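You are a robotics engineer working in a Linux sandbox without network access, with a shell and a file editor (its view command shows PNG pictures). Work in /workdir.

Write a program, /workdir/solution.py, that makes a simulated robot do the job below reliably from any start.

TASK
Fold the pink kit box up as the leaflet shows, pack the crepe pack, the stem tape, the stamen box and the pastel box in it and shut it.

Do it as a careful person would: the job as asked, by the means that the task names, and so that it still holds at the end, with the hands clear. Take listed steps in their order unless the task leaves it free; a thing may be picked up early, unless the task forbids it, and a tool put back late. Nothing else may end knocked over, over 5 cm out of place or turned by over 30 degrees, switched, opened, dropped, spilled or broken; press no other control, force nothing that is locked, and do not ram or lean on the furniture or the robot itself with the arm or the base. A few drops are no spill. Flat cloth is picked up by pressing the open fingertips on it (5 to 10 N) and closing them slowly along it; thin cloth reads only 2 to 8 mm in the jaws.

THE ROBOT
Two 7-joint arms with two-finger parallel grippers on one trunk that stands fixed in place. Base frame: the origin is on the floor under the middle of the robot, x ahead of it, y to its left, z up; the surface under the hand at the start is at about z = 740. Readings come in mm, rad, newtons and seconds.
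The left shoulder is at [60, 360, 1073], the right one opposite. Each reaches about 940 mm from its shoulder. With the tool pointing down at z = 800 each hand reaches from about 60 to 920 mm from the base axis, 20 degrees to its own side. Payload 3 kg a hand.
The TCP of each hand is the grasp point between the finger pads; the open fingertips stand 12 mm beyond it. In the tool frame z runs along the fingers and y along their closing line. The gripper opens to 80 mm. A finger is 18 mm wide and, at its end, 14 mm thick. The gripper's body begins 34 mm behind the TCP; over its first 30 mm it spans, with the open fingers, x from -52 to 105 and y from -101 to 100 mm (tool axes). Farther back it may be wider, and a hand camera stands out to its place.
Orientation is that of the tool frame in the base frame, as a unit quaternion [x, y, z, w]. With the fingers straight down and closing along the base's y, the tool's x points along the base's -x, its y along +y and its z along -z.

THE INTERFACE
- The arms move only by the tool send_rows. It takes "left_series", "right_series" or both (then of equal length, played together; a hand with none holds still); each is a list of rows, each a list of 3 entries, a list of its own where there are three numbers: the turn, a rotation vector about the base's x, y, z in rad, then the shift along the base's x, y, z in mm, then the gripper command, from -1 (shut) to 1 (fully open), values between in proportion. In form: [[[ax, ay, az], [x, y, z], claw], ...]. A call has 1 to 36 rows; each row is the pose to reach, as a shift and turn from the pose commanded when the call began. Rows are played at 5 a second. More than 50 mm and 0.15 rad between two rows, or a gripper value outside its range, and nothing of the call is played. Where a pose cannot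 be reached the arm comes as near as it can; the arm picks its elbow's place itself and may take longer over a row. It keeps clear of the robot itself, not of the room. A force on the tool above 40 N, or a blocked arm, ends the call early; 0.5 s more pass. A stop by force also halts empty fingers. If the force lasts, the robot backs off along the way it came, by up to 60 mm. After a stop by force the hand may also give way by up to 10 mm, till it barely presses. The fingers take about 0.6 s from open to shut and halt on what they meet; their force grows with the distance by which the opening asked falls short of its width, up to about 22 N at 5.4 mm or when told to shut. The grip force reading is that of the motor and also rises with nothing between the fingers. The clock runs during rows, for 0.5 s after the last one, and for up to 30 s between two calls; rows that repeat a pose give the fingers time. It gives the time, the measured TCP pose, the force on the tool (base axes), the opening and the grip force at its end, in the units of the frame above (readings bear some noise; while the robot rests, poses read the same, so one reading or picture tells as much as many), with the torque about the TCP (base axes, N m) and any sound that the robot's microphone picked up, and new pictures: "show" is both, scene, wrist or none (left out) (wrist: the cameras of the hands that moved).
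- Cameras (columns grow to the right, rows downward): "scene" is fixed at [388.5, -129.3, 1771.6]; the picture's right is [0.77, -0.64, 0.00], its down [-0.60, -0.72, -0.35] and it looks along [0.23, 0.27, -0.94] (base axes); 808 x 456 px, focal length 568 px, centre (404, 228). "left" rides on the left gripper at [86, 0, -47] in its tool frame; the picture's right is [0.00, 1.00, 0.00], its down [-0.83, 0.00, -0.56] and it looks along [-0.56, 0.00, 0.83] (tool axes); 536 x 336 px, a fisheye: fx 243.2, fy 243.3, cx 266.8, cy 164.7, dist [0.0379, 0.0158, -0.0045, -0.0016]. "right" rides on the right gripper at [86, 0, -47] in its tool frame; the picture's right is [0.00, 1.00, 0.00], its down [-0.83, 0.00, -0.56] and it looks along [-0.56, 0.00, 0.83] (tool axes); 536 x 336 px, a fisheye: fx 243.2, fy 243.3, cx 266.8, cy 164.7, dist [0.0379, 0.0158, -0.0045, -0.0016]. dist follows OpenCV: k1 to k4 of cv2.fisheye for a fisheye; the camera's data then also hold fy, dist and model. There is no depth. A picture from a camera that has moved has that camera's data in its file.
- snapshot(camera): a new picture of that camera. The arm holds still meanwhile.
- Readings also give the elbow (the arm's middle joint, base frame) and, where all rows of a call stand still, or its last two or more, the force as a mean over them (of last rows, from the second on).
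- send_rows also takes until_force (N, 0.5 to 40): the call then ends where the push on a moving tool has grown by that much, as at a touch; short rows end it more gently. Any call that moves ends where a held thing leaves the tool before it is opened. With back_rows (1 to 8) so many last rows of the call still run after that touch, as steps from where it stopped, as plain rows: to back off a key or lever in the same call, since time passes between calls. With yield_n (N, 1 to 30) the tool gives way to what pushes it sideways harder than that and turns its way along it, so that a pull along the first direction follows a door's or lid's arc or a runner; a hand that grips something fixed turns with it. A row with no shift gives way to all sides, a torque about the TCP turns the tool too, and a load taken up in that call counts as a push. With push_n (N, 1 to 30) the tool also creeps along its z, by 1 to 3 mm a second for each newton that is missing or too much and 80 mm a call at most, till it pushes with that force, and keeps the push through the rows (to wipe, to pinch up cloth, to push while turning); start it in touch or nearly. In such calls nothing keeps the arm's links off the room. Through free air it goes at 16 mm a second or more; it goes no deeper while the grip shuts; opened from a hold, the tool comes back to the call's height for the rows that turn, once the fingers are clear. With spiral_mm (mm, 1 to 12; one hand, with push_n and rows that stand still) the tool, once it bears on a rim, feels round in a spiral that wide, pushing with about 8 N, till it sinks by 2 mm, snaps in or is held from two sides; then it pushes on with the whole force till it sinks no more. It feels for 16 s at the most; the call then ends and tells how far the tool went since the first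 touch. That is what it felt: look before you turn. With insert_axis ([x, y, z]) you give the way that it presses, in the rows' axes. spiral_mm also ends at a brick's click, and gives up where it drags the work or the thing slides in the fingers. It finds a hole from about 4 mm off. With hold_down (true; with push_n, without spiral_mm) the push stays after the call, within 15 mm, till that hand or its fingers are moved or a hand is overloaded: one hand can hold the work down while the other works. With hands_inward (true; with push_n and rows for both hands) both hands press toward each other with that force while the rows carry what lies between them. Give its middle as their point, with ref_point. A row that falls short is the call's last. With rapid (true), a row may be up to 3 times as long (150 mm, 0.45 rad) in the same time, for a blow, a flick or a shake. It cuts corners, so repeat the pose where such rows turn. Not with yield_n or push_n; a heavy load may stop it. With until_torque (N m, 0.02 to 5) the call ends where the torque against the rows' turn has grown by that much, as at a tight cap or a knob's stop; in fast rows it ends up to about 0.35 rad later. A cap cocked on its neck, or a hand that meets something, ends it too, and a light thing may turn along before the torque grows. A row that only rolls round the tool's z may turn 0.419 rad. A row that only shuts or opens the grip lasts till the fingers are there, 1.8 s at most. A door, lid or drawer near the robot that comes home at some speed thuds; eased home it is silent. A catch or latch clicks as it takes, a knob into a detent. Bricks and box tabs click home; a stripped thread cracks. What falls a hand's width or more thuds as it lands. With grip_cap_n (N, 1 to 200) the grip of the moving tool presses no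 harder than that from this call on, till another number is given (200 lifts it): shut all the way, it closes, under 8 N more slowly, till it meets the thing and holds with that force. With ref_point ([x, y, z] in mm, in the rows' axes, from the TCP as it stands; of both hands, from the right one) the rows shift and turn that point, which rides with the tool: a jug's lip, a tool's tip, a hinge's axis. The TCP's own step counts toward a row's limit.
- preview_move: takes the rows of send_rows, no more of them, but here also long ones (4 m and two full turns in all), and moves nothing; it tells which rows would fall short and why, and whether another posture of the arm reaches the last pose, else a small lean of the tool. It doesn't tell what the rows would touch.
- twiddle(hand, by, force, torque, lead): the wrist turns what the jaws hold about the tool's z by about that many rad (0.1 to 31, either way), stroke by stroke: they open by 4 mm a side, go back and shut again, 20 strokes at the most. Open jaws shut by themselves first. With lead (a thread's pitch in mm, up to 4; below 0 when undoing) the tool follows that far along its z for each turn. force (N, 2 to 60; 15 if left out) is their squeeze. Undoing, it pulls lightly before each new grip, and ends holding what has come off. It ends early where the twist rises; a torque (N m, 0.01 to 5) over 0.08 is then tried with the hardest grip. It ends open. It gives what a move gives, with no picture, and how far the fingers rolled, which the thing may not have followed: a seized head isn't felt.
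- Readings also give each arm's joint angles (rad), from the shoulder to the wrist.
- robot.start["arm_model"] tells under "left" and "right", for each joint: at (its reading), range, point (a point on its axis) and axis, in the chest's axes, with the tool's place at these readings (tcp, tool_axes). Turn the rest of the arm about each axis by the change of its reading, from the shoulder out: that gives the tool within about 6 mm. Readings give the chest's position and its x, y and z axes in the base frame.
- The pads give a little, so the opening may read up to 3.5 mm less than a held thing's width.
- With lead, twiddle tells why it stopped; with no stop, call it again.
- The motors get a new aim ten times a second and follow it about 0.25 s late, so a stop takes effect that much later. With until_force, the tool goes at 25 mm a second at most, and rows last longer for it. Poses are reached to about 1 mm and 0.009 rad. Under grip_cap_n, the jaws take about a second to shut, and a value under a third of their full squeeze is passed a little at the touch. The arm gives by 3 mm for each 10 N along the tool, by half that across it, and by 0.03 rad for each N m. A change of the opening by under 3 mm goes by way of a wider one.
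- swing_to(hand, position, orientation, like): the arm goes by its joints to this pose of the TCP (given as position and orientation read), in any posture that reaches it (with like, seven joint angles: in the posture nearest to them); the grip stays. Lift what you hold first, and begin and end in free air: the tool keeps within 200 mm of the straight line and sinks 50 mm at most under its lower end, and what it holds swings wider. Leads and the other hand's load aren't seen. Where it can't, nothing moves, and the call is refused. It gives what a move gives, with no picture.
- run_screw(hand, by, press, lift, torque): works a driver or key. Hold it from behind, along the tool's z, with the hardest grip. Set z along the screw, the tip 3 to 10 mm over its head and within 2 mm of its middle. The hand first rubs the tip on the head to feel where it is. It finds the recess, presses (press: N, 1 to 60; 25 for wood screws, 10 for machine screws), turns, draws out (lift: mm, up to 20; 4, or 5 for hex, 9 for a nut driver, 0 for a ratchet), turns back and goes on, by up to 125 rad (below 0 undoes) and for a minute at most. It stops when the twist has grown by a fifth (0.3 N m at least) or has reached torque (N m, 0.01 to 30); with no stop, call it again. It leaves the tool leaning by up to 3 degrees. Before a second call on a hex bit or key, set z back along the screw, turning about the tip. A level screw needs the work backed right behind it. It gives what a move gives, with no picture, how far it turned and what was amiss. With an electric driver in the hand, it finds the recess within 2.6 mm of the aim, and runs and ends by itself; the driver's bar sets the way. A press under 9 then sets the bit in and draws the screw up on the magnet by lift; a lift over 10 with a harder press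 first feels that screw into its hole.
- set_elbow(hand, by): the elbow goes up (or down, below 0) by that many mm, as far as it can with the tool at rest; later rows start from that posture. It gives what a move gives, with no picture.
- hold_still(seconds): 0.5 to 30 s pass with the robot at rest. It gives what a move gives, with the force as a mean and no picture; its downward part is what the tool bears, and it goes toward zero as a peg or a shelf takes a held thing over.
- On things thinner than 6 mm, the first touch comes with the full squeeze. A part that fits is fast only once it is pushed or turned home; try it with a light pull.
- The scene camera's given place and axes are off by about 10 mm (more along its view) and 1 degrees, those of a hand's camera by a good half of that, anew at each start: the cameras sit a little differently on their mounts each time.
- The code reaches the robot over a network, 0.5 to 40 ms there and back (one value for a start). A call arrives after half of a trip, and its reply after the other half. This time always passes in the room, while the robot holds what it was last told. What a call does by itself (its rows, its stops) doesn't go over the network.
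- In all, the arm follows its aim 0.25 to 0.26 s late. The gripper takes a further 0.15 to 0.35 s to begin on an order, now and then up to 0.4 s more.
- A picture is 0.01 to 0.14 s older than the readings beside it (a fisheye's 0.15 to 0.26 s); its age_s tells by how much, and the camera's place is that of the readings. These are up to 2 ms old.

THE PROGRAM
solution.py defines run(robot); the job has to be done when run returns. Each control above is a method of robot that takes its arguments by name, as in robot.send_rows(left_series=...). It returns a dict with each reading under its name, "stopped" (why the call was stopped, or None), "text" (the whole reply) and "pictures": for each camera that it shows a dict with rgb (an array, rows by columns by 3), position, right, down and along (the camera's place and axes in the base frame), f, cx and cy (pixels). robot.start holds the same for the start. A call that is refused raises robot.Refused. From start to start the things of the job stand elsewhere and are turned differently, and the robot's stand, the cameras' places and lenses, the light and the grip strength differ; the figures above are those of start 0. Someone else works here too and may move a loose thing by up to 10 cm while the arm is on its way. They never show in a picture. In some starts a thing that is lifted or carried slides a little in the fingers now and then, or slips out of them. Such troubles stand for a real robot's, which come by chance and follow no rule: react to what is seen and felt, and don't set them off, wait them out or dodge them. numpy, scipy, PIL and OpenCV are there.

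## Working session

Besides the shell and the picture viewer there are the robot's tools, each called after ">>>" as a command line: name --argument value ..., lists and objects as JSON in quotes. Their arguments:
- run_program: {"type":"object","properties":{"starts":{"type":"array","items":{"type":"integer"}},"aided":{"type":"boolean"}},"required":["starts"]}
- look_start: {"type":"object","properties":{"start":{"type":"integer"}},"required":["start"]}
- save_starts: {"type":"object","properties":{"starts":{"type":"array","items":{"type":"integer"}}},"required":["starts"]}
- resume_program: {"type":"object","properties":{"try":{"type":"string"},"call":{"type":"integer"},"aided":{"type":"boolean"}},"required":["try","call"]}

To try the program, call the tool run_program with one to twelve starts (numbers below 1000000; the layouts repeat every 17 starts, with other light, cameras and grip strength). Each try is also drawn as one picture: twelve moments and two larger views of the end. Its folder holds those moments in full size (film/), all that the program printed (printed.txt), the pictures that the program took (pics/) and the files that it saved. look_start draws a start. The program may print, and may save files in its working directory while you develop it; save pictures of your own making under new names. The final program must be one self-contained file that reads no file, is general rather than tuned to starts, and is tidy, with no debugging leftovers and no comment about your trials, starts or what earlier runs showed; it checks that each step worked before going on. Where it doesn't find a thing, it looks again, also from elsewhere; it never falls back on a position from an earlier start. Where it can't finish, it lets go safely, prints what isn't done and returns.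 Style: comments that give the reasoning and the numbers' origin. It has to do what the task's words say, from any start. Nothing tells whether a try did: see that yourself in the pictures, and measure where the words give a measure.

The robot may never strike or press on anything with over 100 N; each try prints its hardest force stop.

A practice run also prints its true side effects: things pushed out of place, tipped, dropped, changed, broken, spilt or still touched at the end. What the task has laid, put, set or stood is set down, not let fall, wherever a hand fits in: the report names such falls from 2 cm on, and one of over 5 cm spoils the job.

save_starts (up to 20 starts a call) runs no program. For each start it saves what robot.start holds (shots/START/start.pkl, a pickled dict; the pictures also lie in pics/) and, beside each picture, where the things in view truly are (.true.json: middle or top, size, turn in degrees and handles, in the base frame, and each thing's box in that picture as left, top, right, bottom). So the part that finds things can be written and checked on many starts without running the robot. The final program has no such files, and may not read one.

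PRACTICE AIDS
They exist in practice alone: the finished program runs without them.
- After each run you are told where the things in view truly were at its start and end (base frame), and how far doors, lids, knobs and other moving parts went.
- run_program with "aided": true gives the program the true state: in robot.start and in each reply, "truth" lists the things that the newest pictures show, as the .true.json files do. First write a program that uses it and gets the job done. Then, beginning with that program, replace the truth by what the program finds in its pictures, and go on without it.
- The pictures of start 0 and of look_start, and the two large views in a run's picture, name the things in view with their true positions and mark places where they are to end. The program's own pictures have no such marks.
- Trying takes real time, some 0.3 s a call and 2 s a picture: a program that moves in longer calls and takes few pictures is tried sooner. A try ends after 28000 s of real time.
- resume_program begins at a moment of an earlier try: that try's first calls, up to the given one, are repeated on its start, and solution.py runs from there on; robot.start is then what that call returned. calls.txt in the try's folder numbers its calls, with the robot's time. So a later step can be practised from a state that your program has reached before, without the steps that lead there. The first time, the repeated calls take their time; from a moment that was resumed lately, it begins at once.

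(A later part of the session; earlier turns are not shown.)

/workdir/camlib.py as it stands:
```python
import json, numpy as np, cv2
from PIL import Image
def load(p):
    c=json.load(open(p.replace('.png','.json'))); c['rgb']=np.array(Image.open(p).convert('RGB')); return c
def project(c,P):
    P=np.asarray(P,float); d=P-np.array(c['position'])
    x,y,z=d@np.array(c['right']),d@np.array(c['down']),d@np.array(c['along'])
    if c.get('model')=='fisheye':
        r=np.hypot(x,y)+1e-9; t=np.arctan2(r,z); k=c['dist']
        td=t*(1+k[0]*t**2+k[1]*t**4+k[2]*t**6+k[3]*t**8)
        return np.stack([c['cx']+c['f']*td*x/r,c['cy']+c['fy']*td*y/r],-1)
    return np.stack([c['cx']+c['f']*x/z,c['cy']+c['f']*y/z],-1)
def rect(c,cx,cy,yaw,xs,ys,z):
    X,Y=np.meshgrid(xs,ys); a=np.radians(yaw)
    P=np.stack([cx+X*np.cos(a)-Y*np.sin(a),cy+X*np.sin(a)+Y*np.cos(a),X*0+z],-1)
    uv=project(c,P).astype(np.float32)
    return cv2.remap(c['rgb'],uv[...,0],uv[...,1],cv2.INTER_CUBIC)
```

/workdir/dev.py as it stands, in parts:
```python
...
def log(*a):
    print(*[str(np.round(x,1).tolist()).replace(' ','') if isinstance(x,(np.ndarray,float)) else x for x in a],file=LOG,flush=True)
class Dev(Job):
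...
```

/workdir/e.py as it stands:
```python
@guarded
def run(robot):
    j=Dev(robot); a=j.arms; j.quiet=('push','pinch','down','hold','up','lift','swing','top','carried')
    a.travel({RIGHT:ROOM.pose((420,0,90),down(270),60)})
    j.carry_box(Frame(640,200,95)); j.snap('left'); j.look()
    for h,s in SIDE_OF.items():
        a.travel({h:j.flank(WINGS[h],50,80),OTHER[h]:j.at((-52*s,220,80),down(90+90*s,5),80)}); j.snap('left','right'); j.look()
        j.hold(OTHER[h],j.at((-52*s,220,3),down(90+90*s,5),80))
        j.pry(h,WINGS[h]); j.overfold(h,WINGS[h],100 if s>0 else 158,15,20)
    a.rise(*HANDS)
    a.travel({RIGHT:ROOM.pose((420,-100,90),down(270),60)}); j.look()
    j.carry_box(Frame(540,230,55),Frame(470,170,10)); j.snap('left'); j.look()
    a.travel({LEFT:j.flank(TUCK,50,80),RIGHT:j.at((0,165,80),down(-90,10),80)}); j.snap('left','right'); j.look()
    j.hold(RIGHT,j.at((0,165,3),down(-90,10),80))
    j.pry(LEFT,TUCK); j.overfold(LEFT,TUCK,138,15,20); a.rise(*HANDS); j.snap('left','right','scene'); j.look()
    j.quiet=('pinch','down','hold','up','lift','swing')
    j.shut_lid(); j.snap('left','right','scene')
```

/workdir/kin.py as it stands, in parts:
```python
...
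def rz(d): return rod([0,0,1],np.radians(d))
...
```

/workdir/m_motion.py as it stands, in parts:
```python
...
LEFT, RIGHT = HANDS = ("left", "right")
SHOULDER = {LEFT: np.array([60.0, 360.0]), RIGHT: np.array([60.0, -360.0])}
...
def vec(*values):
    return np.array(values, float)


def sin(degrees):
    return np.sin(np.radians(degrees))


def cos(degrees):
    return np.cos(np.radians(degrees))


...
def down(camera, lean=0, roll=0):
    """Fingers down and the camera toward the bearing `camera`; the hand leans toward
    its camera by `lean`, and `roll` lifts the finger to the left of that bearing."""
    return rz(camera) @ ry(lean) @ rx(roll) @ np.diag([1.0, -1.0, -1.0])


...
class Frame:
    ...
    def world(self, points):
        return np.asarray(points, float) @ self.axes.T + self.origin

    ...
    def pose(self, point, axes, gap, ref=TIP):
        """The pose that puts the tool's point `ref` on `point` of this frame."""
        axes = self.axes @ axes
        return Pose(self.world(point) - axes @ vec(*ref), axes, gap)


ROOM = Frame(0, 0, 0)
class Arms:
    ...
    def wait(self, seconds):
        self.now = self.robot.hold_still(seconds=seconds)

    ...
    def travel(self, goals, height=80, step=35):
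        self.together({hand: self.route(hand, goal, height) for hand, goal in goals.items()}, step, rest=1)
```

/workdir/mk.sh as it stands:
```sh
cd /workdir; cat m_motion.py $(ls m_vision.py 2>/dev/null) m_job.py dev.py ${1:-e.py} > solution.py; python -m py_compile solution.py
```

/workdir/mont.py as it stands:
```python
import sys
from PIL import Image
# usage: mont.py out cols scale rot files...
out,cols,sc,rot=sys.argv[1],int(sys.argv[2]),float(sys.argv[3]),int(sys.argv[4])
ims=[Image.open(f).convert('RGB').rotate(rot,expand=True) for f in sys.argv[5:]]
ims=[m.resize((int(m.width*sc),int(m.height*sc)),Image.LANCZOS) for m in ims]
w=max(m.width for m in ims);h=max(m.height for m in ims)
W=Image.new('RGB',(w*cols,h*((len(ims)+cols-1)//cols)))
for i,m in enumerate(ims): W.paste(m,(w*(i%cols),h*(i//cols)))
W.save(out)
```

```bash
cd /workdir
cp e.py e_lid.py; cp m_job.py m_job_v1.py; python - <<'E'
import pickle
s=pickle.load(open('shots/3/start.pkl','rb')); print(s.keys()); print({k:(v if k!='rgb' else v.shape) for k,v in s['pictures']['left'].items()}); print({k:(v if k!='rgb' else v.shape) for k,v in s['pictures']['scene'].items()})
import numpy as np
for i in range(17):
    s=pickle.load(open(f'shots/{i}/start.pkl','rb')); c=s['pictures']['scene']
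    print(i,np.round(c['position']),np.round(c['along'],2),round(c['f']),np.round(s['left_position']),np.round(s['right_position']),s['chest position'])
E
python mont.py v/a.png 4 0.45 0 $(for i in 1 2 3 4 5 6 7 8 9 10 11 12 13 14 15 16; do echo shots/$i/pics/000_scene.png; done)
```

```text
dict_keys(['stopped', 'text', 'time', 'left_position', 'left_orientation', 'left_contact_force', 'left_wrist_torque', 'left_opening', 'left_finger_force', 'left_joint angles', 'left_elbow', 'right_position', 'right_orientation', 'right_contact_force', 'right_wrist_torque', 'right_opening', 'right_finger_force', 'right_joint angles', 'right_elbow', 'chest position', 'chest axes', 'pictures', 'arm_model'])
{'position': array([ 394.9,  240.2, 1045. ]), 'right': array([ 1.2e-03,  1.0e+00, -5.0e-04]), 'down': array([ 8.255e-01, -8.000e-04,  5.644e-01]), 'along': array([ 0.5644, -0.001 , -0.8255]), 'f': 243.2, 'cx': 266.8, 'cy': 164.7, 'fy': 243.3, 'dist': array([ 0.0379,  0.0158, -0.0045, -0.0016]), 'model': 'fisheye', 'age_s': 0.203, 'rgb': (336, 536, 3)}
{'position': array([ 435.1,  331.7, 1775.6]), 'right': array([-0.8836, -0.4682,  0.    ]), 'down': array([-0.4498,  0.8487, -0.2782]), 'along': array([ 0.1303, -0.2458, -0.9605]), 'f': 498.4, 'cx': 404.0, 'cy': 228.0, 'age_s': 0.03, 'rgb': (456, 808, 3)}
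0 [ 388. -129. 1772.] [ 0.23  0.27 -0.94] 568 [ 526.  233. 1049.] [ 605. -266. 1059.] [-0.2, -0.0, 1073.2]
1 [ 378.  148. 1795.] [ 0.17 -0.05 -0.98] 491 [496. 294. 986.] [ 549. -124.  984.] [-0.1, -0.1, 1072.9]
2 [  32. 1163. 2034.] [ 0.36 -0.59 -0.72] 626 [512. 200. 976.] [ 482. -196. 1045.] [-0.0, -0.1, 1073.2]
3 [ 435.  332. 1776.] [ 0.13 -0.25 -0.96] 498 [480. 240. 998.] [ 497. -214. 1066.] [-0.1, 0.0, 1073.1]
4 [ 332.  -91. 1718.] [ 0.19  0.33 -0.93] 479 [ 581.  290. 1078.] [ 592. -128. 1073.] [0.1, 0.1, 1073.0]
5 [ 349.  423. 1702.] [ 0.22 -0.32 -0.92] 467 [ 502.  182. 1040.] [ 537. -209. 1045.] [-0.0, 0.1, 1073.1]
6 [ 430.  297. 1792.] [ 0.16 -0.11 -0.98] 626 [423. 306. 981.] [ 670. -118.  988.] [0.2, -0.0, 1072.9]
7 [  93. 1059. 2259.] [ 0.26 -0.51 -0.82] 626 [ 453.  308. 1052.] [ 546.  -95. 1004.] [-0.0, -0.0, 1073.1]
8 [ 443.  -46. 1729.] [ 0.22  0.19 -0.96] 521 [607. 336. 994.] [ 552. -148. 1047.] [-0.2, 0.1, 1072.9]
9 [ 255.  -20. 1779.] [ 0.29  0.02 -0.96] 546 [564. 156. 979.] [ 436. -308. 1082.] [-0.1, 0.0, 1072.9]
10 [ 266. -534. 1367.] [ 0.32  0.7  -0.64] 482 [ 463.  277. 1049.] [ 609. -238. 1057.] [-0.1, -0.0, 1073.2]
11 [ 282.  744. 1460.] [ 0.35 -0.63 -0.69] 491 [ 494.  167. 1008.] [ 577. -290.  988.] [-0.0, 0.1, 1073.0]
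12 [  63.  670. 1545.] [ 0.53 -0.42 -0.73] 626 [518. 292. 993.] [ 646. -158. 1005.] [-0.0, 0.2, 1073.0]
13 [ -65. 1432. 1847.] [ 0.38 -0.7  -0.61] 626 [ 571.  389. 1041.] [ 529. -109. 1015.] [0.1, 0.0, 1073.0]
14 [  73.   37. 2068.] [ 0.36 -0.04 -0.93] 626 [ 552.  211. 1028.] [ 601. -321. 1005.] [0.0, -0.0, 1073.0]
15 [   4.  845. 1786.] [ 0.48 -0.5  -0.72] 626 [518. 203. 983.] [ 533. -160. 1034.] [-0.0, 0.0, 1073.1]
16 [ -72. 1311. 1794.] [ 0.45 -0.71 -0.55] 626 [ 561.  101. 1038.] [ 450. -331. 1025.] [0.1, -0.1, 1072.8]
```

>>> save_starts --starts '[17,18,19,20,21,22,23,24,25,26,27,28,29,30,31,32,33,34,35,36]'

```text
shots/17: start.pkl, pics/000_scene.true.json, pics/000_right.true.json, pics/000_left.true.json
shots/18: start.pkl, pics/000_scene.true.json, pics/000_right.true.json, pics/000_left.true.json
shots/19: start.pkl, pics/000_scene.true.json, pics/000_right.true.json, pics/000_left.true.json
shots/20: start.pkl, pics/000_scene.true.json, pics/000_right.true.json, pics/000_left.true.json
shots/21: start.pkl, pics/000_scene.true.json, pics/000_right.true.json, pics/000_left.true.json
shots/22: start.pkl, pics/000_scene.true.json, pics/000_right.true.json, pics/000_left.true.json
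shots/23: start.pkl, pics/000_scene.true.json, pics/000_right.true.json, pics/000_left.true.json
shots/24: start.pkl, pics/000_scene.true.json, pics/000_right.true.json, pics/000_left.true.json
shots/25: start.pkl, pics/000_scene.true.json, pics/000_right.true.json, pics/000_left.true.json
shots/26: start.pkl, pics/000_scene.true.json, pics/000_right.true.json, pics/000_left.true.json
shots/27: start.pkl, pics/000_scene.true.json, pics/000_right.true.json, pics/000_left.true.json
shots/28: start.pkl, pics/000_scene.true.json, pics/000_right.true.json, pics/000_left.true.json
shots/29: start.pkl, pics/000_scene.true.json, pics/000_right.true.json, pics/000_left.true.json
shots/30: start.pkl, pics/000_scene.true.json, pics/000_right.true.json, pics/000_left.true.json
shots/31: start.pkl, pics/000_scene.true.json, pics/000_right.true.json, pics/000_left.true.json
shots/32: start.pkl, pics/000_scene.true.json, pics/000_right.true.json, pics/000_left.true.json
shots/33: start.pkl, pics/000_scene.true.json, pics/000_right.true.json, pics/000_left.true.json
shots/34: start.pkl, pics/000_scene.true.json, pics/000_right.true.json, pics/000_left.true.json
shots/35: start.pkl, pics/000_scene.true.json, pics/000_right.true.json, pics/000_left.true.json
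shots/36: start.pkl, pics/000_scene.true.json, pics/000_right.true.json, pics/000_left.true.json
```

View /workdir/v/a.png

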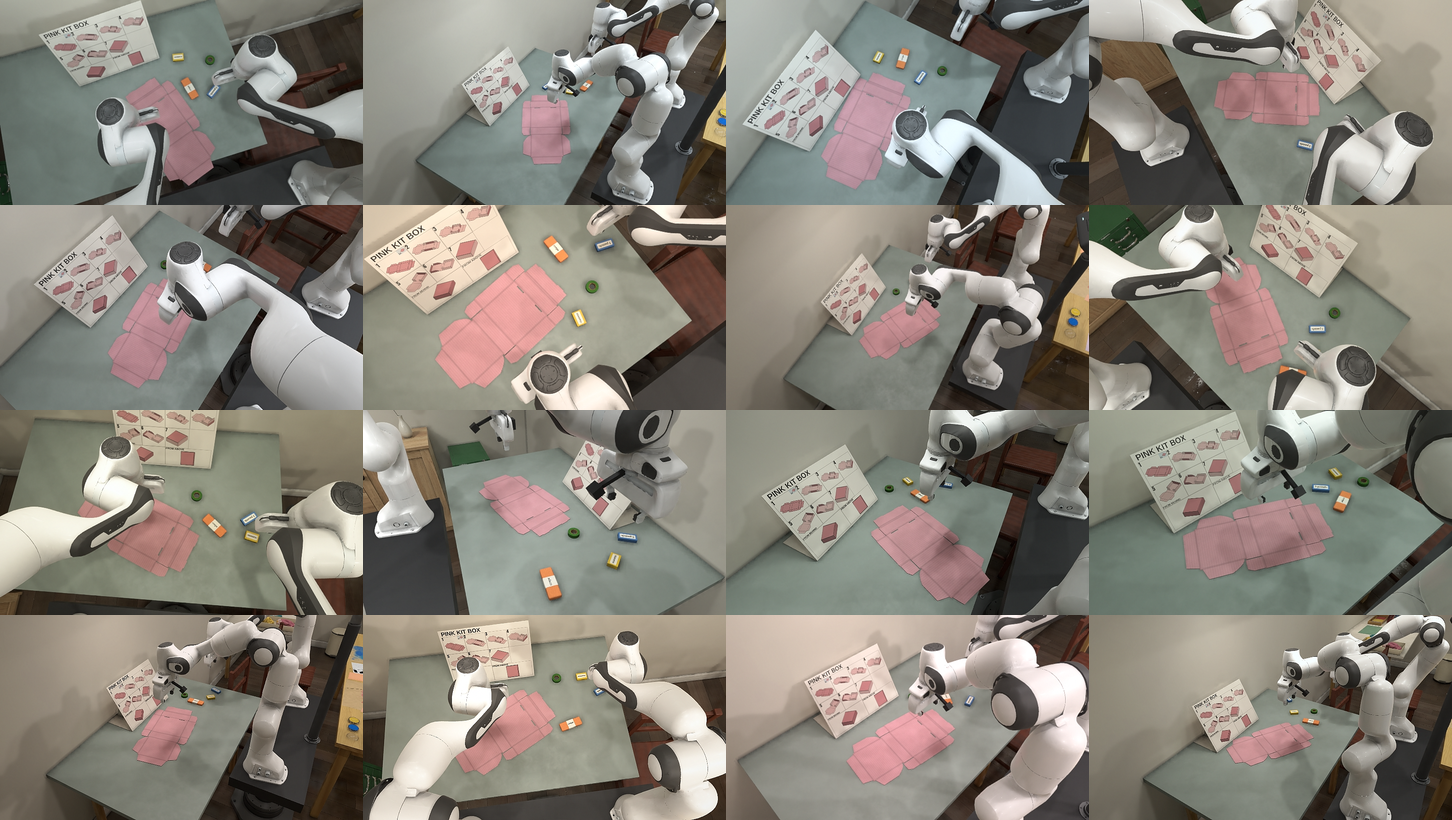

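```bash
cd /workdir; cat > c1.py <<'E'
import pickle,json,numpy as np
from camlib import *
from kin import rz
sizes={}
rows={}
for i in range(37):
    s=pickle.load(open(f'shots/{i}/start.pkl','rb'))
    T={}
    for cam in ('scene','left','right'):
        for t in json.load(open(f'shots/{i}/pics/000_{cam}.true.json'))['things']: T[t['name']]=t
    for n,t in T.items():
        if 'size' in t: sizes.setdefault(n,set()).add(tuple(t['size']))
    if i>=17 and i<21 or i>33: print(i,T['pink kit box']['centre'],T['pink kit box']['yaw'],np.round(s['pictures']['scene']['position']),[T[n]['centre'] for n in ('crepe pack','stem tape') if n in T],s['pictures']['left']['f'],s['pictures']['left']['cx'])
    for cam in ('scene','left','right'):
        c=s['pictures'][cam]; im=cv2.GaussianBlur(c['rgb'],(3,3),0).astype(float)+4
        def samp(P):
            uv=project(c,P).round().astype(int); ok=(uv[:,0]>30)&(uv[:,0]<im.shape[1]-30)&(uv[:,1]>0)&(uv[:,1]<(im.shape[0] if cam=='scene' else 240))
            if ok.sum()<6: return None
            v=im[uv[ok,1],uv[ok,0]]; return np.median(np.c_[np.log(v[:,0]/v[:,1]),np.log(v[:,2]/v[:,1]),np.log(v[:,1])],0)
        g=np.array([(x,y,740) for x in range(300,760,20) for y in range(-200,700,20)])
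        b=T['pink kit box']; loc=(g-b['centre'])@rz(b['yaw']); on=(abs(loc[:,0])<80)&(loc[:,1]>-170)&(loc[:,1]<280); off=(abs(loc[:,0])>170)|(loc[:,1]<-220)
        tb=samp(g[off]); pk=samp(g[on])
        k='scene' if cam=='scene' else 'wrist'
        rows.setdefault((k,'table'),[]).append(tb)
        if pk is not None: rows.setdefault((k,'pink'),[]).append(pk-tb)
        for n in ('crepe pack','stem tape','stamen box','pastel box'):
            if n in T:
                t=T[n]; L,W,H=t['size']
                P=[(18*np.cos(a),18*np.sin(a),8) for a in range(12)] if n=='stem tape' else [(sx*(L/2-(3 if L<100 else 12)),y,8) for sx in(-1,1) for y in (-8,-4,0,4,8)]
                v=samp(np.array(P)@rz(t['yaw']).T+t['centre'])
                if v is not None and 0: rows.setdefault((k,n),[]).append(v-tb)
print(sizes)
for k,v in rows.items(): print(k,len(v),np.round(np.percentile(v,[0,10,50,90,100],axis=0).T,2).tolist())
E
python c1.py; python mont.py v/a.png 3 0.9 0 $(for i in 17 19 21 23 25 27 29 31 33; do echo shots/$i/pics/000_right.png; done)
```

```text
17 [522.0, 206.0, 741.0] 34.0 [ 363.  -78. 1763.] [[540.0, -92.0, 748.0], [672.0, -89.0, 748.0]] 243.2 266.8
18 [512.0, 208.0, 741.0] 108.0 [ 377.   31. 1810.] [[611.0, 34.0, 748.0], [722.0, -107.0, 748.0]] 243.2 266.8
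19 [605.0, 191.0, 741.0] 32.0 [ 426.  -40. 1757.] [[509.0, -184.0, 748.0], [750.0, -182.0, 748.0]] 243.2 266.8
20 [687.0, 181.0, 741.0] 6.0 [ 371.  -67. 1756.] [[700.0, -131.0, 748.0], [498.0, -167.0, 748.0]] 243.2 266.8
34 [522.0, 206.0, 741.0] 34.0 [ 279.  -64. 1756.] [[540.0, -92.0, 748.0], [672.0, -89.0, 748.0]] 243.2 266.8
35 [512.0, 208.0, 741.0] 108.0 [ 301. -129. 1750.] [[611.0, 34.0, 748.0], [722.0, -107.0, 748.0]] 243.2 266.8
36 [605.0, 191.0, 741.0] 32.0 [ 289.   16. 2090.] [[509.0, -184.0, 748.0], [750.0, -181.0, 748.0]] 243.2 266.8
{'pink kit box': {(183.0, 163.0, 3.0)}, 'crepe pack': {(110.0, 42.0, 17.0)}, 'pink kit box inside': {(156.0, 126.0)}, 'stem tape': {(48.0, 48.0, 16.0)}, 'stamen box': {(55.0, 36.0, 17.0)}, 'pastel box': {(70.0, 32.0, 16.0)}, 'box leaflet': {(420.0, 193.0, 265.0)}}
('scene', 'table') 37 [[-0.14, -0.11, -0.05, 0.0, 0.05], [-0.14, -0.12, -0.07, -0.01, 0.02], [4.81, 4.87, 5.0, 5.1, 5.2]]
('scene', 'pink') 37 [[0.07, 0.27, 0.35, 0.36, 0.38], [0.05, 0.08, 0.08, 0.09, 0.1], [-0.15, -0.1, -0.01, 0.06, 0.1]]
('wrist', 'table') 74 [[-0.1, -0.09, -0.05, -0.01, 0.0], [-0.13, -0.11, -0.08, -0.02, -0.01], [4.73, 4.87, 5.06, 5.22, 5.37]]
('wrist', 'pink') 73 [[0.15, 0.32, 0.35, 0.36, 0.38], [0.08, 0.08, 0.09, 0.1, 0.1], [-0.15, -0.06, 0.01, 0.07, 0.11]]
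```

View /workdir/v/a.png

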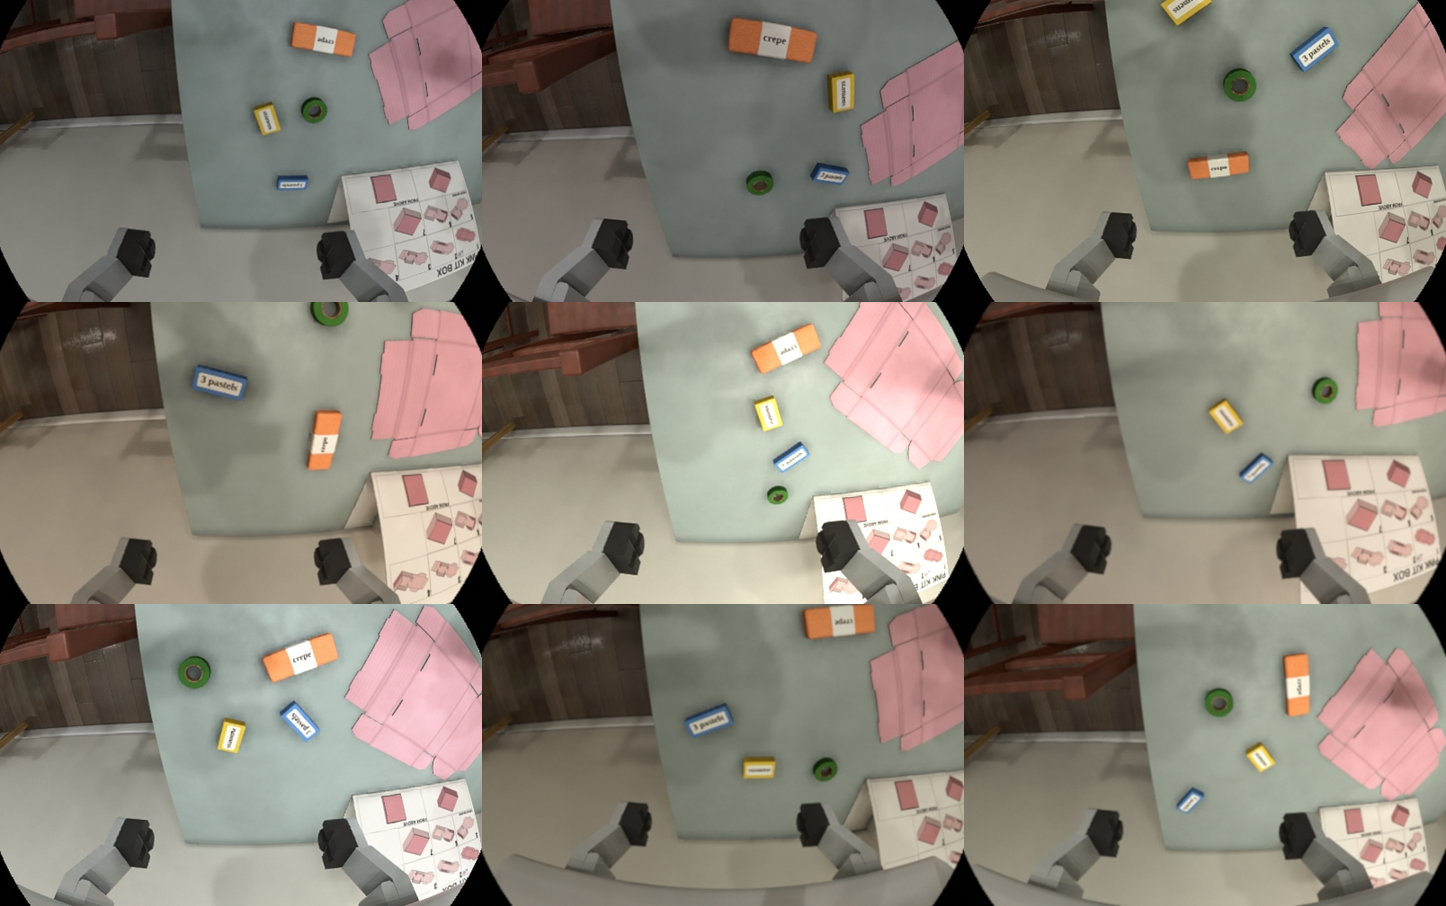

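```bash
cd /workdir; cat > e.py <<'E'
@guarded
def run(robot):
    import pickle
    j=Dev(robot); a=j.arms; V=[]
    park={LEFT:ROOM.pose((430,600,230),down(180),80),RIGHT:ROOM.pose((450,-250,230),down(180),80)}
    a.travel(park)
    for h,cams in ((LEFT,(200,110,20)),(RIGHT,(180,270,360))):
        for ht,ys in ((230,(69,69,69)),(110,(-90,69,230))):
          for c,y in zip(cams,ys):
            p=j.box.world((0,y,0))[:2]+50*vec(cos(c),sin(c))-SHOULDER[h]; p=SHOULDER[h]+p*min(1,700/np.linalg.norm(p)); p[0]=min(p[0],620)
            try: a.travel({h:ROOM.pose((*p,ht),down(c,-15),80)})
            except Trouble: pass
            a.wait(0.5)
            r=robot.snapshot(camera=h); V.append((h,r['pictures'][h],r[h+'_position'],r[h+'_orientation']))
        a.travel({h:park[h]})
    pickle.dump((V,j.TT),open('cal.pkl','wb'))
E
sh mk.sh
```

```text
(no output)
```

>>> run_program --starts '[1,25,19,31]' --aided true

```text
start 1: the program ran to its end; ended at 8 s after 4 calls; force stops 0; side effects: none; picture: runs/037_start1/film.png
truly, at the start (base frame, mm): pink kit box middle [512.0, 208.0, 741.0], turned 108.0 degrees; crepe pack middle [611.0, 34.0, 748.0], turned 13.0 degrees; pink kit box inside top [510.0, 208.0, 743.0], turned 108.0 degrees; stem tape middle [722.0, -107.0, 748.0], turned 178.0 degrees; stamen box middle [781.0, 42.0, 748.0], turned 78.0 degrees; pastel box middle [565.0, -74.0, 748.0], turned 124.0 degrees; pink kit box right side middle [476.0, 320.0, 741.0], turned to 0.0 degrees (shut 90.0, open 0.0); pink kit box right front ear middle [578.0, 353.0, 741.0], turned to -0.0 degrees (shut 90.0, open 0.0); pink kit box right back ear middle [374.0, 286.0, 741.0], turned to 0.0 degrees (shut 90.0, open 0.0); pink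 kit box front wall middle [614.0, 241.0, 741.0], turned to -0.0 degrees (shut 90.0, open 0.0); pink kit box back wall middle [410.0, 175.0, 741.0], turned to -0.0 degrees (shut 90.0, open 0.0); pink kit box wall top middle [642.0, 250.0, 741.0], turned to -0.0 degrees (shut 90.0, open 0.0); pink kit box inner wall middle [669.0, 259.0, 741.0], turned to -0.0 degrees (shut 90.0, open 0.0); pink kit box left side middle [548.0, 97.0, 741.0], turned to -0.0 degrees (shut 90.0, open 0.0); pink kit box left back ear middle [447.0, 64.0, 741.0], turned to 0.0 degrees (shut 90.0, open 0.0); pink kit box right lid wing middle [277.0, 244.0, 741.0], turned to 0.0 degrees (shut 90.0, open 0.0)
truly, at the end (base frame, mm): pink kit box middle [512.0, 208.0, 741.0], turned 108.0 degrees; crepe pack middle [611.0, 34.0, 748.0], turned 13.0 degrees; pink kit box inside top [510.0, 208.0, 743.0], turned 108.0 degrees; stem tape middle [722.0, -107.0, 748.0], turned 178.0 degrees; stamen box middle [781.0, 42.0, 748.0], turned 78.0 degrees; pastel box middle [565.0, -74.0, 748.0], turned 124.0 degrees; pink kit box back wall middle [410.0, 175.0, 741.0], turned to -0.0 degrees (shut 90.0, open 0.0); pink kit box lid middle [313.0, 143.0, 741.0], turned to 0.0 degrees (shut 90.0, open 0.0); pink kit box left back ear middle [447.0, 64.0, 741.0], turned to 0.0 degrees (shut 90.0, open 0.0); pink kit box right back ear middle [374.0, 286.0, 741.0], turned to 0.0 degrees (shut 90.0, open 0.0); pink kit box left lid wing middle [343.0, 41.0, 741.0], turned to 0.0 degrees (shut 90.0, open 0.0); pink kit box right lid wing middle [277.0, 244.0, 741.0], turned to 0.0 degrees (shut 90.0, open 0.0); pink kit box left side middle [548.0, 97.0, 741.0], turned to -0.0 degrees (shut 90.0, open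 0.0); pink kit box right side middle [476.0, 320.0, 741.0], turned to 0.0 degrees (shut 90.0, open 0.0); pink kit box lid flap middle [220.0, 113.0, 741.0], turned to -0.0 degrees (shut 90.0, open 0.0); pink kit box front wall middle [614.0, 241.0, 741.0], turned to -0.0 degrees (shut 90.0, open 0.0)
truly, parts that move: pink kit box right side turns from 90 (shut) to 0 (open) degrees: 0 at the start, 0 to 0 on the way, 0 at the end; pink kit box right front ear turns from 90 (shut) to 0 (open) degrees: -0 at the start, -0 to -0 on the way, -0 at the end; pink kit box right back ear turns from 90 (shut) to 0 (open) degrees: 0 at the start, 0 to 0 on the way, 0 at the end; pink kit box front wall turns from 90 (shut) to 0 (open) degrees: -0 at the start, -0 to -0 on the way, -0 at the end; pink kit box back wall turns from 90 (shut) to 0 (open) degrees: -0 at the start, -0 to -0 on the way, -0 at the end; pink kit box wall top turns from 90 (shut) to 0 (open) degrees: -0 at the start, -0 to -0 on the way, -0 at the end; pink kit box inner wall turns from 90 (shut) to 0 (open) degrees: -0 at the start, -0 to -0 on the way, -0 at the end; pink kit box left side turns from 90 (shut) to 0 (open) degrees: -0 at the start, -0 to -0 on the way, -0 at the end

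start 25: the program ran to its end; ended at 8 s after 4 calls; force stops 0; side effects: none; picture: runs/037_start25/film.png
truly, at the start (base frame, mm): pink kit box middle [544.0, 175.0, 741.0], turned -27.0 degrees; crepe pack middle [517.0, -103.0, 748.0], turned -61.0 degrees; pink kit box inside top [545.0, 177.0, 743.0], turned -27.0 degrees; stem tape middle [838.0, -74.0, 748.0], turned -56.0 degrees; stamen box middle [632.0, -122.0, 748.0], turned -158.0 degrees; pastel box middle [729.0, -62.0, 748.0], turned 132.0 degrees; pink kit box back wall middle [592.0, 271.0, 741.0], turned to -0.0 degrees (shut 90.0, open 0.0); pink kit box left back ear middle [488.0, 323.0, 741.0], turned to 0.0 degrees (shut 90.0, open 0.0); pink kit box lid middle [638.0, 362.0, 741.0], turned to 0.0 degrees (shut 90.0, open 0.0); pink kit box right back ear middle [696.0, 218.0, 741.0], turned to 0.0 degrees (shut 90.0, open 0.0); pink kit box left side middle [439.0, 228.0, 741.0], turned to 0.0 degrees (shut 90.0, open 0.0); pink kit box left lid wing middle [544.0, 413.0, 741.0], turned to 0.0 degrees (shut 90.0, open 0.0); pink kit box right lid wing middle [735.0, 317.0, 741.0], turned to 0.0 degrees (shut 90.0, open 0.0); pink kit box right side middle [649.0, 122.0, 741.0], turned to 0.0 degrees (shut 90.0, open 0.0); pink kit box lid flap middle [682.0, 449.0, 741.0], turned to 0.0 degrees (shut 90.0, open 0.0); pink kit box front wall middle [496.0, 80.0, 741.0], turned to -0.0 degrees (shut 90.0, open 0.0)
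truly, at the end (base frame, mm): pink kit box middle [544.0, 175.0, 741.0], turned -27.0 degrees; crepe pack middle [517.0, -103.0, 748.0], turned -61.0 degrees; pink kit box inside top [545.0, 177.0, 743.0], turned -27.0 degrees; stem tape middle [838.0, -74.0, 748.0], turned -56.0 degrees; stamen box middle [632.0, -122.0, 748.0], turned -158.0 degrees; pastel box middle [729.0, -62.0, 748.0], turned 132.0 degrees; pink kit box back wall middle [592.0, 271.0, 741.0], turned to -0.0 degrees (shut 90.0, open 0.0); pink kit box left side middle [439.0, 228.0, 741.0], turned to 0.0 degrees (shut 90.0, open 0.0); pink kit box left back ear middle [488.0, 323.0, 741.0], turned to 0.0 degrees (shut 90.0, open 0.0); pink kit box front wall middle [496.0, 80.0, 741.0], turned to -0.0 degrees (shut 90.0, open 0.0); pink kit box right side middle [649.0, 122.0, 741.0], turned to 0.0 degrees (shut 90.0, open 0.0); pink kit box left front ear middle [391.0, 132.0, 741.0], turned to -0.0 degrees (shut 90.0, open 0.0); pink kit box right back ear middle [696.0, 218.0, 741.0], turned to 0.0 degrees (shut 90.0, open 0.0); pink kit box wall top middle [483.0, 54.0, 741.0], turned to -0.0 degrees (shut 90.0, open 0.0); pink kit box lid middle [638.0, 362.0, 741.0], turned to 0.0 degrees (shut 90.0, open 0.0); pink kit box left lid wing middle [544.0, 413.0, 741.0], turned to 0.0 degrees (shut 90.0, open 0.0)
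truly, parts that move: pink kit box back wall turns from 90 (shut) to 0 (open) degrees: -0 at the start, -0 to -0 on the way, -0 at the end; pink kit box left back ear turns from 90 (shut) to 0 (open) degrees: 0 at the start, 0 to 0 on the way, 0 at the end; pink kit box lid turns from 90 (shut) to 0 (open) degrees: 0 at the start, 0 to 0 on the way, 0 at the end; pink kit box right back ear turns from 90 (shut) to 0 (open) degrees: 0 at the start, 0 to 0 on the way, 0 at the end; pink kit box left side turns from 90 (shut) to 0 (open) degrees: 0 at the start, 0 to 0 on the way, 0 at the end; pink kit box left lid wing turns from 90 (shut) to 0 (open) degrees: 0 at the start, 0 to 0 on the way, 0 at the end; pink kit box right lid wing turns from 90 (shut) to 0 (open) degrees: 0 at the start, 0 to 0 on the way, 0 at the end; pink kit box right side turns from 90 (shut) to 0 (open) degrees: 0 at the start, 0 to 0 on the way, 0 at the end

start 19: the program ran to its end; ended at 8 s after 4 calls; force stops 0; side effects: none; picture: runs/037_start19/film.png
truly, at the start (base frame, mm): pink kit box middle [605.0, 191.0, 741.0], turned 32.0 degrees; crepe pack middle [509.0, -184.0, 748.0], turned 84.0 degrees; pink kit box inside top [605.0, 192.0, 743.0], turned 32.0 degrees; stem tape middle [750.0, -182.0, 748.0], turned 102.0 degrees; stamen box middle [574.0, -74.0, 748.0], turned 16.0 degrees; pastel box middle [734.0, -47.0, 748.0], turned 77.0 degrees; pink kit box left back ear middle [450.0, 218.0, 741.0], turned to 0.0 degrees (shut 90.0, open 0.0); pink kit box left side middle [506.0, 128.0, 741.0], turned to 0.0 degrees (shut 90.0, open 0.0); pink kit box back wall middle [548.0, 281.0, 741.0], turned to -0.0 degrees (shut 90.0, open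 0.0); pink kit box left lid wing middle [402.0, 313.0, 741.0], turned to 0.0 degrees (shut 90.0, open 0.0); pink kit box lid middle [494.0, 368.0, 741.0], turned to 0.0 degrees (shut 90.0, open 0.0); pink kit box left front ear middle [564.0, 37.0, 741.0], turned to -0.0 degrees (shut 90.0, open 0.0); pink kit box front wall middle [663.0, 100.0, 741.0], turned to -0.0 degrees (shut 90.0, open 0.0); pink kit box right back ear middle [647.0, 344.0, 741.0], turned to 0.0 degrees (shut 90.0, open 0.0); pink kit box right side middle [704.0, 253.0, 741.0], turned to 0.0 degrees (shut 90.0, open 0.0); pink kit box lid flap middle [442.0, 450.0, 741.0], turned to 0.0 degrees (shut 90.0, open 0.0)
truly, at the end (base frame, mm): pink kit box middle [605.0, 191.0, 741.0], turned 32.0 degrees; crepe pack middle [509.0, -184.0, 748.0], turned 84.0 degrees; pink kit box inside top [605.0, 192.0, 743.0], turned 32.0 degrees; stem tape middle [750.0, -182.0, 748.0], turned 102.0 degrees; stamen box middle [574.0, -74.0, 748.0], turned 16.0 degrees; pastel box middle [734.0, -47.0, 748.0], turned 77.0 degrees; pink kit box back wall middle [548.0, 281.0, 741.0], turned to -0.0 degrees (shut 90.0, open 0.0); pink kit box left back ear middle [450.0, 218.0, 741.0], turned to 0.0 degrees (shut 90.0, open 0.0); pink kit box left side middle [506.0, 128.0, 741.0], turned to 0.0 degrees (shut 90.0, open 0.0); pink kit box lid middle [494.0, 368.0, 741.0], turned to 0.0 degrees (shut 90.0, open 0.0); pink kit box left lid wing middle [402.0, 313.0, 741.0], turned to 0.0 degrees (shut 90.0, open 0.0); pink kit box right back ear middle [647.0, 344.0, 741.0], turned to 0.0 degrees (shut 90.0, open 0.0); pink kit box right side middle [704.0, 253.0, 741.0], turned to 0.0 degrees (shut 90.0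, open 0.0); pink kit box front wall middle [663.0, 100.0, 741.0], turned to -0.0 degrees (shut 90.0, open 0.0); pink kit box left front ear middle [564.0, 37.0, 741.0], turned to -0.0 degrees (shut 90.0, open 0.0); pink kit box right lid wing middle [582.0, 427.0, 741.0], turned to 0.0 degrees (shut 90.0, open 0.0)
truly, parts that move: pink kit box left back ear turns from 90 (shut) to 0 (open) degrees: 0 at the start, 0 to 0 on the way, 0 at the end; pink kit box left side turns from 90 (shut) to 0 (open) degrees: 0 at the start, 0 to 0 on the way, 0 at the end; pink kit box back wall turns from 90 (shut) to 0 (open) degrees: -0 at the start, -0 to -0 on the way, -0 at the end; pink kit box left lid wing turns from 90 (shut) to 0 (open) degrees: 0 at the start, 0 to 0 on the way, 0 at the end; pink kit box lid turns from 90 (shut) to 0 (open) degrees: 0 at the start, 0 to 0 on the way, 0 at the end; pink kit box left front ear turns from 90 (shut) to 0 (open) degrees: -0 at the start, -0 to -0 on the way, -0 at the end; pink kit box front wall turns from 90 (shut) to 0 (open) degrees: -0 at the start, -0 to -0 on the way, -0 at the end; pink kit box right back ear turns from 90 (shut) to 0 (open) degrees: 0 at the start, 0 to 0 on the way, 0 at the end

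start 31: the program ran to its end; ended at 9 s after 4 calls; force stops 0; side effects: none; picture: runs/037_start31/film.png
truly, at the start (base frame, mm): pink kit box middle [541.0, 114.0, 741.0], turned 28.0 degrees; crepe pack middle [500.0, -160.0, 748.0], turned -76.0 degrees; pink kit box inside top [541.0, 115.0, 743.0], turned 28.0 degrees; stem tape middle [763.0, -128.0, 748.0], turned -102.0 degrees; stamen box middle [755.0, -261.0, 748.0], turned -89.0 degrees; pastel box middle [663.0, -347.0, 748.0], turned 112.0 degrees; pink kit box left side middle [438.0, 60.0, 741.0], turned to 0.0 degrees (shut 90.0, open 0.0); pink kit box front wall middle [591.0, 19.0, 741.0], turned to -0.0 degrees (shut 90.0, open 0.0); pink kit box back wall middle [492.0, 209.0, 741.0], turned to -0.0 degrees (shut 90.0, open 0.0); pink kit box left front ear middle [488.0, -36.0, 741.0], turned to -0.0 degrees (shut 90.0, open 0.0); pink kit box left back ear middle [388.0, 154.0, 741.0], turned to 0.0 degrees (shut 90.0, open 0.0); pink kit box wall top middle [605.0, -7.0, 741.0], turned to -0.0 degrees (shut 90.0, open 0.0); pink kit box right side middle [645.0, 168.0, 741.0], turned to 0.0 degrees (shut 90.0, open 0.0); pink kit box inner wall middle [618.0, -32.0, 741.0], turned to -0.0 degrees (shut 90.0, open 0.0); pink kit box right front ear middle [695.0, 73.0, 741.0], turned to -0.0 degrees (shut 90.0, open 0.0); pink kit box right back ear middle [596.0, 263.0, 741.0], turned to 0.0 degrees (shut 90.0, open 0.0)
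truly, at the end (base frame, mm): pink kit box middle [541.0, 114.0, 741.0], turned 28.0 degrees; crepe pack middle [500.0, -160.0, 748.0], turned -76.0 degrees; pink kit box inside top [541.0, 115.0, 743.0], turned 28.0 degrees; stem tape middle [763.0, -128.0, 748.0], turned -102.0 degrees; stamen box middle [755.0, -261.0, 748.0], turned -89.0 degrees; pastel box middle [663.0, -347.0, 748.0], turned 112.0 degrees; pink kit box back wall middle [492.0, 209.0, 741.0], turned to -0.0 degrees (shut 90.0, open 0.0); pink kit box left back ear middle [388.0, 154.0, 741.0], turned to 0.0 degrees (shut 90.0, open 0.0); pink kit box left side middle [438.0, 60.0, 741.0], turned to 0.0 degrees (shut 90.0, open 0.0); pink kit box lid middle [444.0, 299.0, 741.0], turned to 0.0 degrees (shut 90.0, open 0.0); pink kit box left lid wing middle [348.0, 253.0, 741.0], turned to 0.0 degrees (shut 90.0, open 0.0); pink kit box right back ear middle [596.0, 263.0, 741.0], turned to 0.0 degrees (shut 90.0, open 0.0); pink kit box right side middle [645.0, 168.0, 741.0], turned to 0.0 degrees (shut 90.0, open 0.0); pink kit box front wall middle [591.0, 19.0, 741.0], turned to -0.0 degrees (shut 90.0, open 0.0); pink kit box left front ear middle [488.0, -36.0, 741.0], turned to -0.0 degrees (shut 90.0, open 0.0); pink kit box right lid wing middle [537.0, 352.0, 741.0], turned to 0.0 degrees (shut 90.0, open 0.0)
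truly, parts that move: pink kit box left side turns from 90 (shut) to 0 (open) degrees: 0 at the start, 0 to 0 on the way, 0 at the end; pink kit box front wall turns from 90 (shut) to 0 (open) degrees: -0 at the start, -0 to -0 on the way, -0 at the end; pink kit box back wall turns from 90 (shut) to 0 (open) degrees: -0 at the start, -0 to -0 on the way, -0 at the end; pink kit box left front ear turns from 90 (shut) to 0 (open) degrees: -0 at the start, -0 to -0 on the way, -0 at the end; pink kit box left back ear turns from 90 (shut) to 0 (open) degrees: 0 at the start, 0 to 0 on the way, 0 at the end; pink kit box wall top turns from 90 (shut) to 0 (open) degrees: -0 at the start, -0 to -0 on the way, -0 at the end; pink kit box right side turns from 90 (shut) to 0 (open) degrees: 0 at the start, 0 to 0 on the way, 0 at the end; pink kit box inner wall turns from 90 (shut) to 0 (open) degrees: -0 at the start, -0 to -0 on the way, -0 at the end
```

```bash
cd /workdir; cat runs/03[6-9]*/log.txt; ls runs | tail -4; python mont.py v/a.png 4 0.68 0 runs/037*/pics/*t.png
```

```text
Traceback (most recent call last):
  File "solution.py", line 490, in run
    try: f(robot)
         ~^^^^^^^
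  File "solution.py", line 506, in run
    r=robot.snapshot(camera=h); V.append((h,r['pictures'][h],r[h+'_position'],r[h+'_orientation']))
                                                             ~^^^^^^^^^^^^^^^
KeyError: 'left_position'

Traceback (most recent call last):
  File "solution.py", line 490, in run
    try: f(robot)
         ~^^^^^^^
  File "solution.py", line 506, in run
    r=robot.snapshot(camera=h); V.append((h,r['pictures'][h],r[h+'_position'],r[h+'_orientation']))
                                                             ~^^^^^^^^^^^^^^^
KeyError: 'left_position'

Traceback (most recent call last):
  File "solution.py", line 490, in run
    try: f(robot)
         ~^^^^^^^
  File "solution.py", line 506, in run
    r=robot.snapshot(camera=h); V.append((h,r['pictures'][h],r[h+'_position'],r[h+'_orientation']))
                                                             ~^^^^^^^^^^^^^^^
KeyError: 'left_position'

Traceback (most recent call last):
  File "solution.py", line 490, in run
    try: f(robot)
         ~^^^^^^^
  File "solution.py", line 506, in run
    r=robot.snapshot(camera=h); V.append((h,r['pictures'][h],r[h+'_position'],r[h+'_orientation']))
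                                                             ~^^^^^^^^^^^^^^^
KeyError: 'left_position'

037_start1
037_start19
037_start25
037_start31
```

View /workdir/v/a.png

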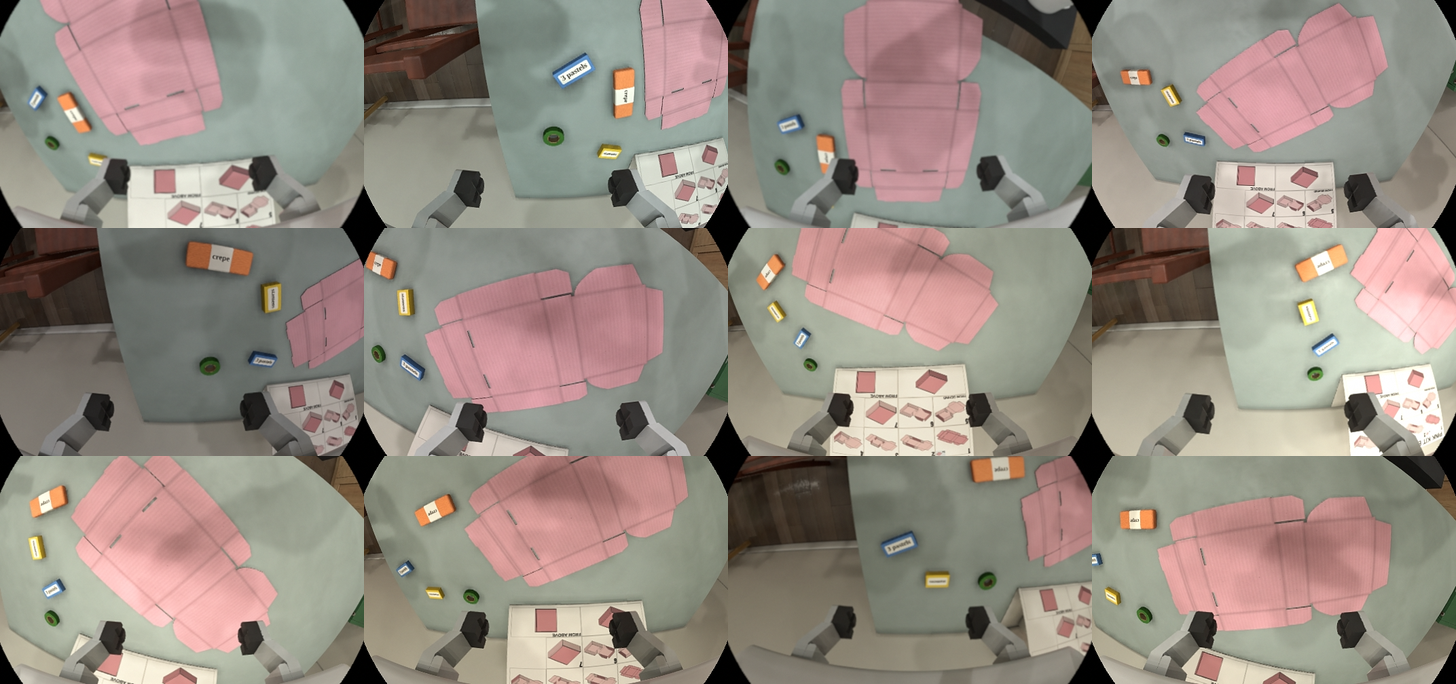

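```bash
cd /workdir; sed -i "s/,r\[h+'_position'\],r\[h+'_orientation'\]//" e.py; sh mk.sh
```

```text
(no output)
```

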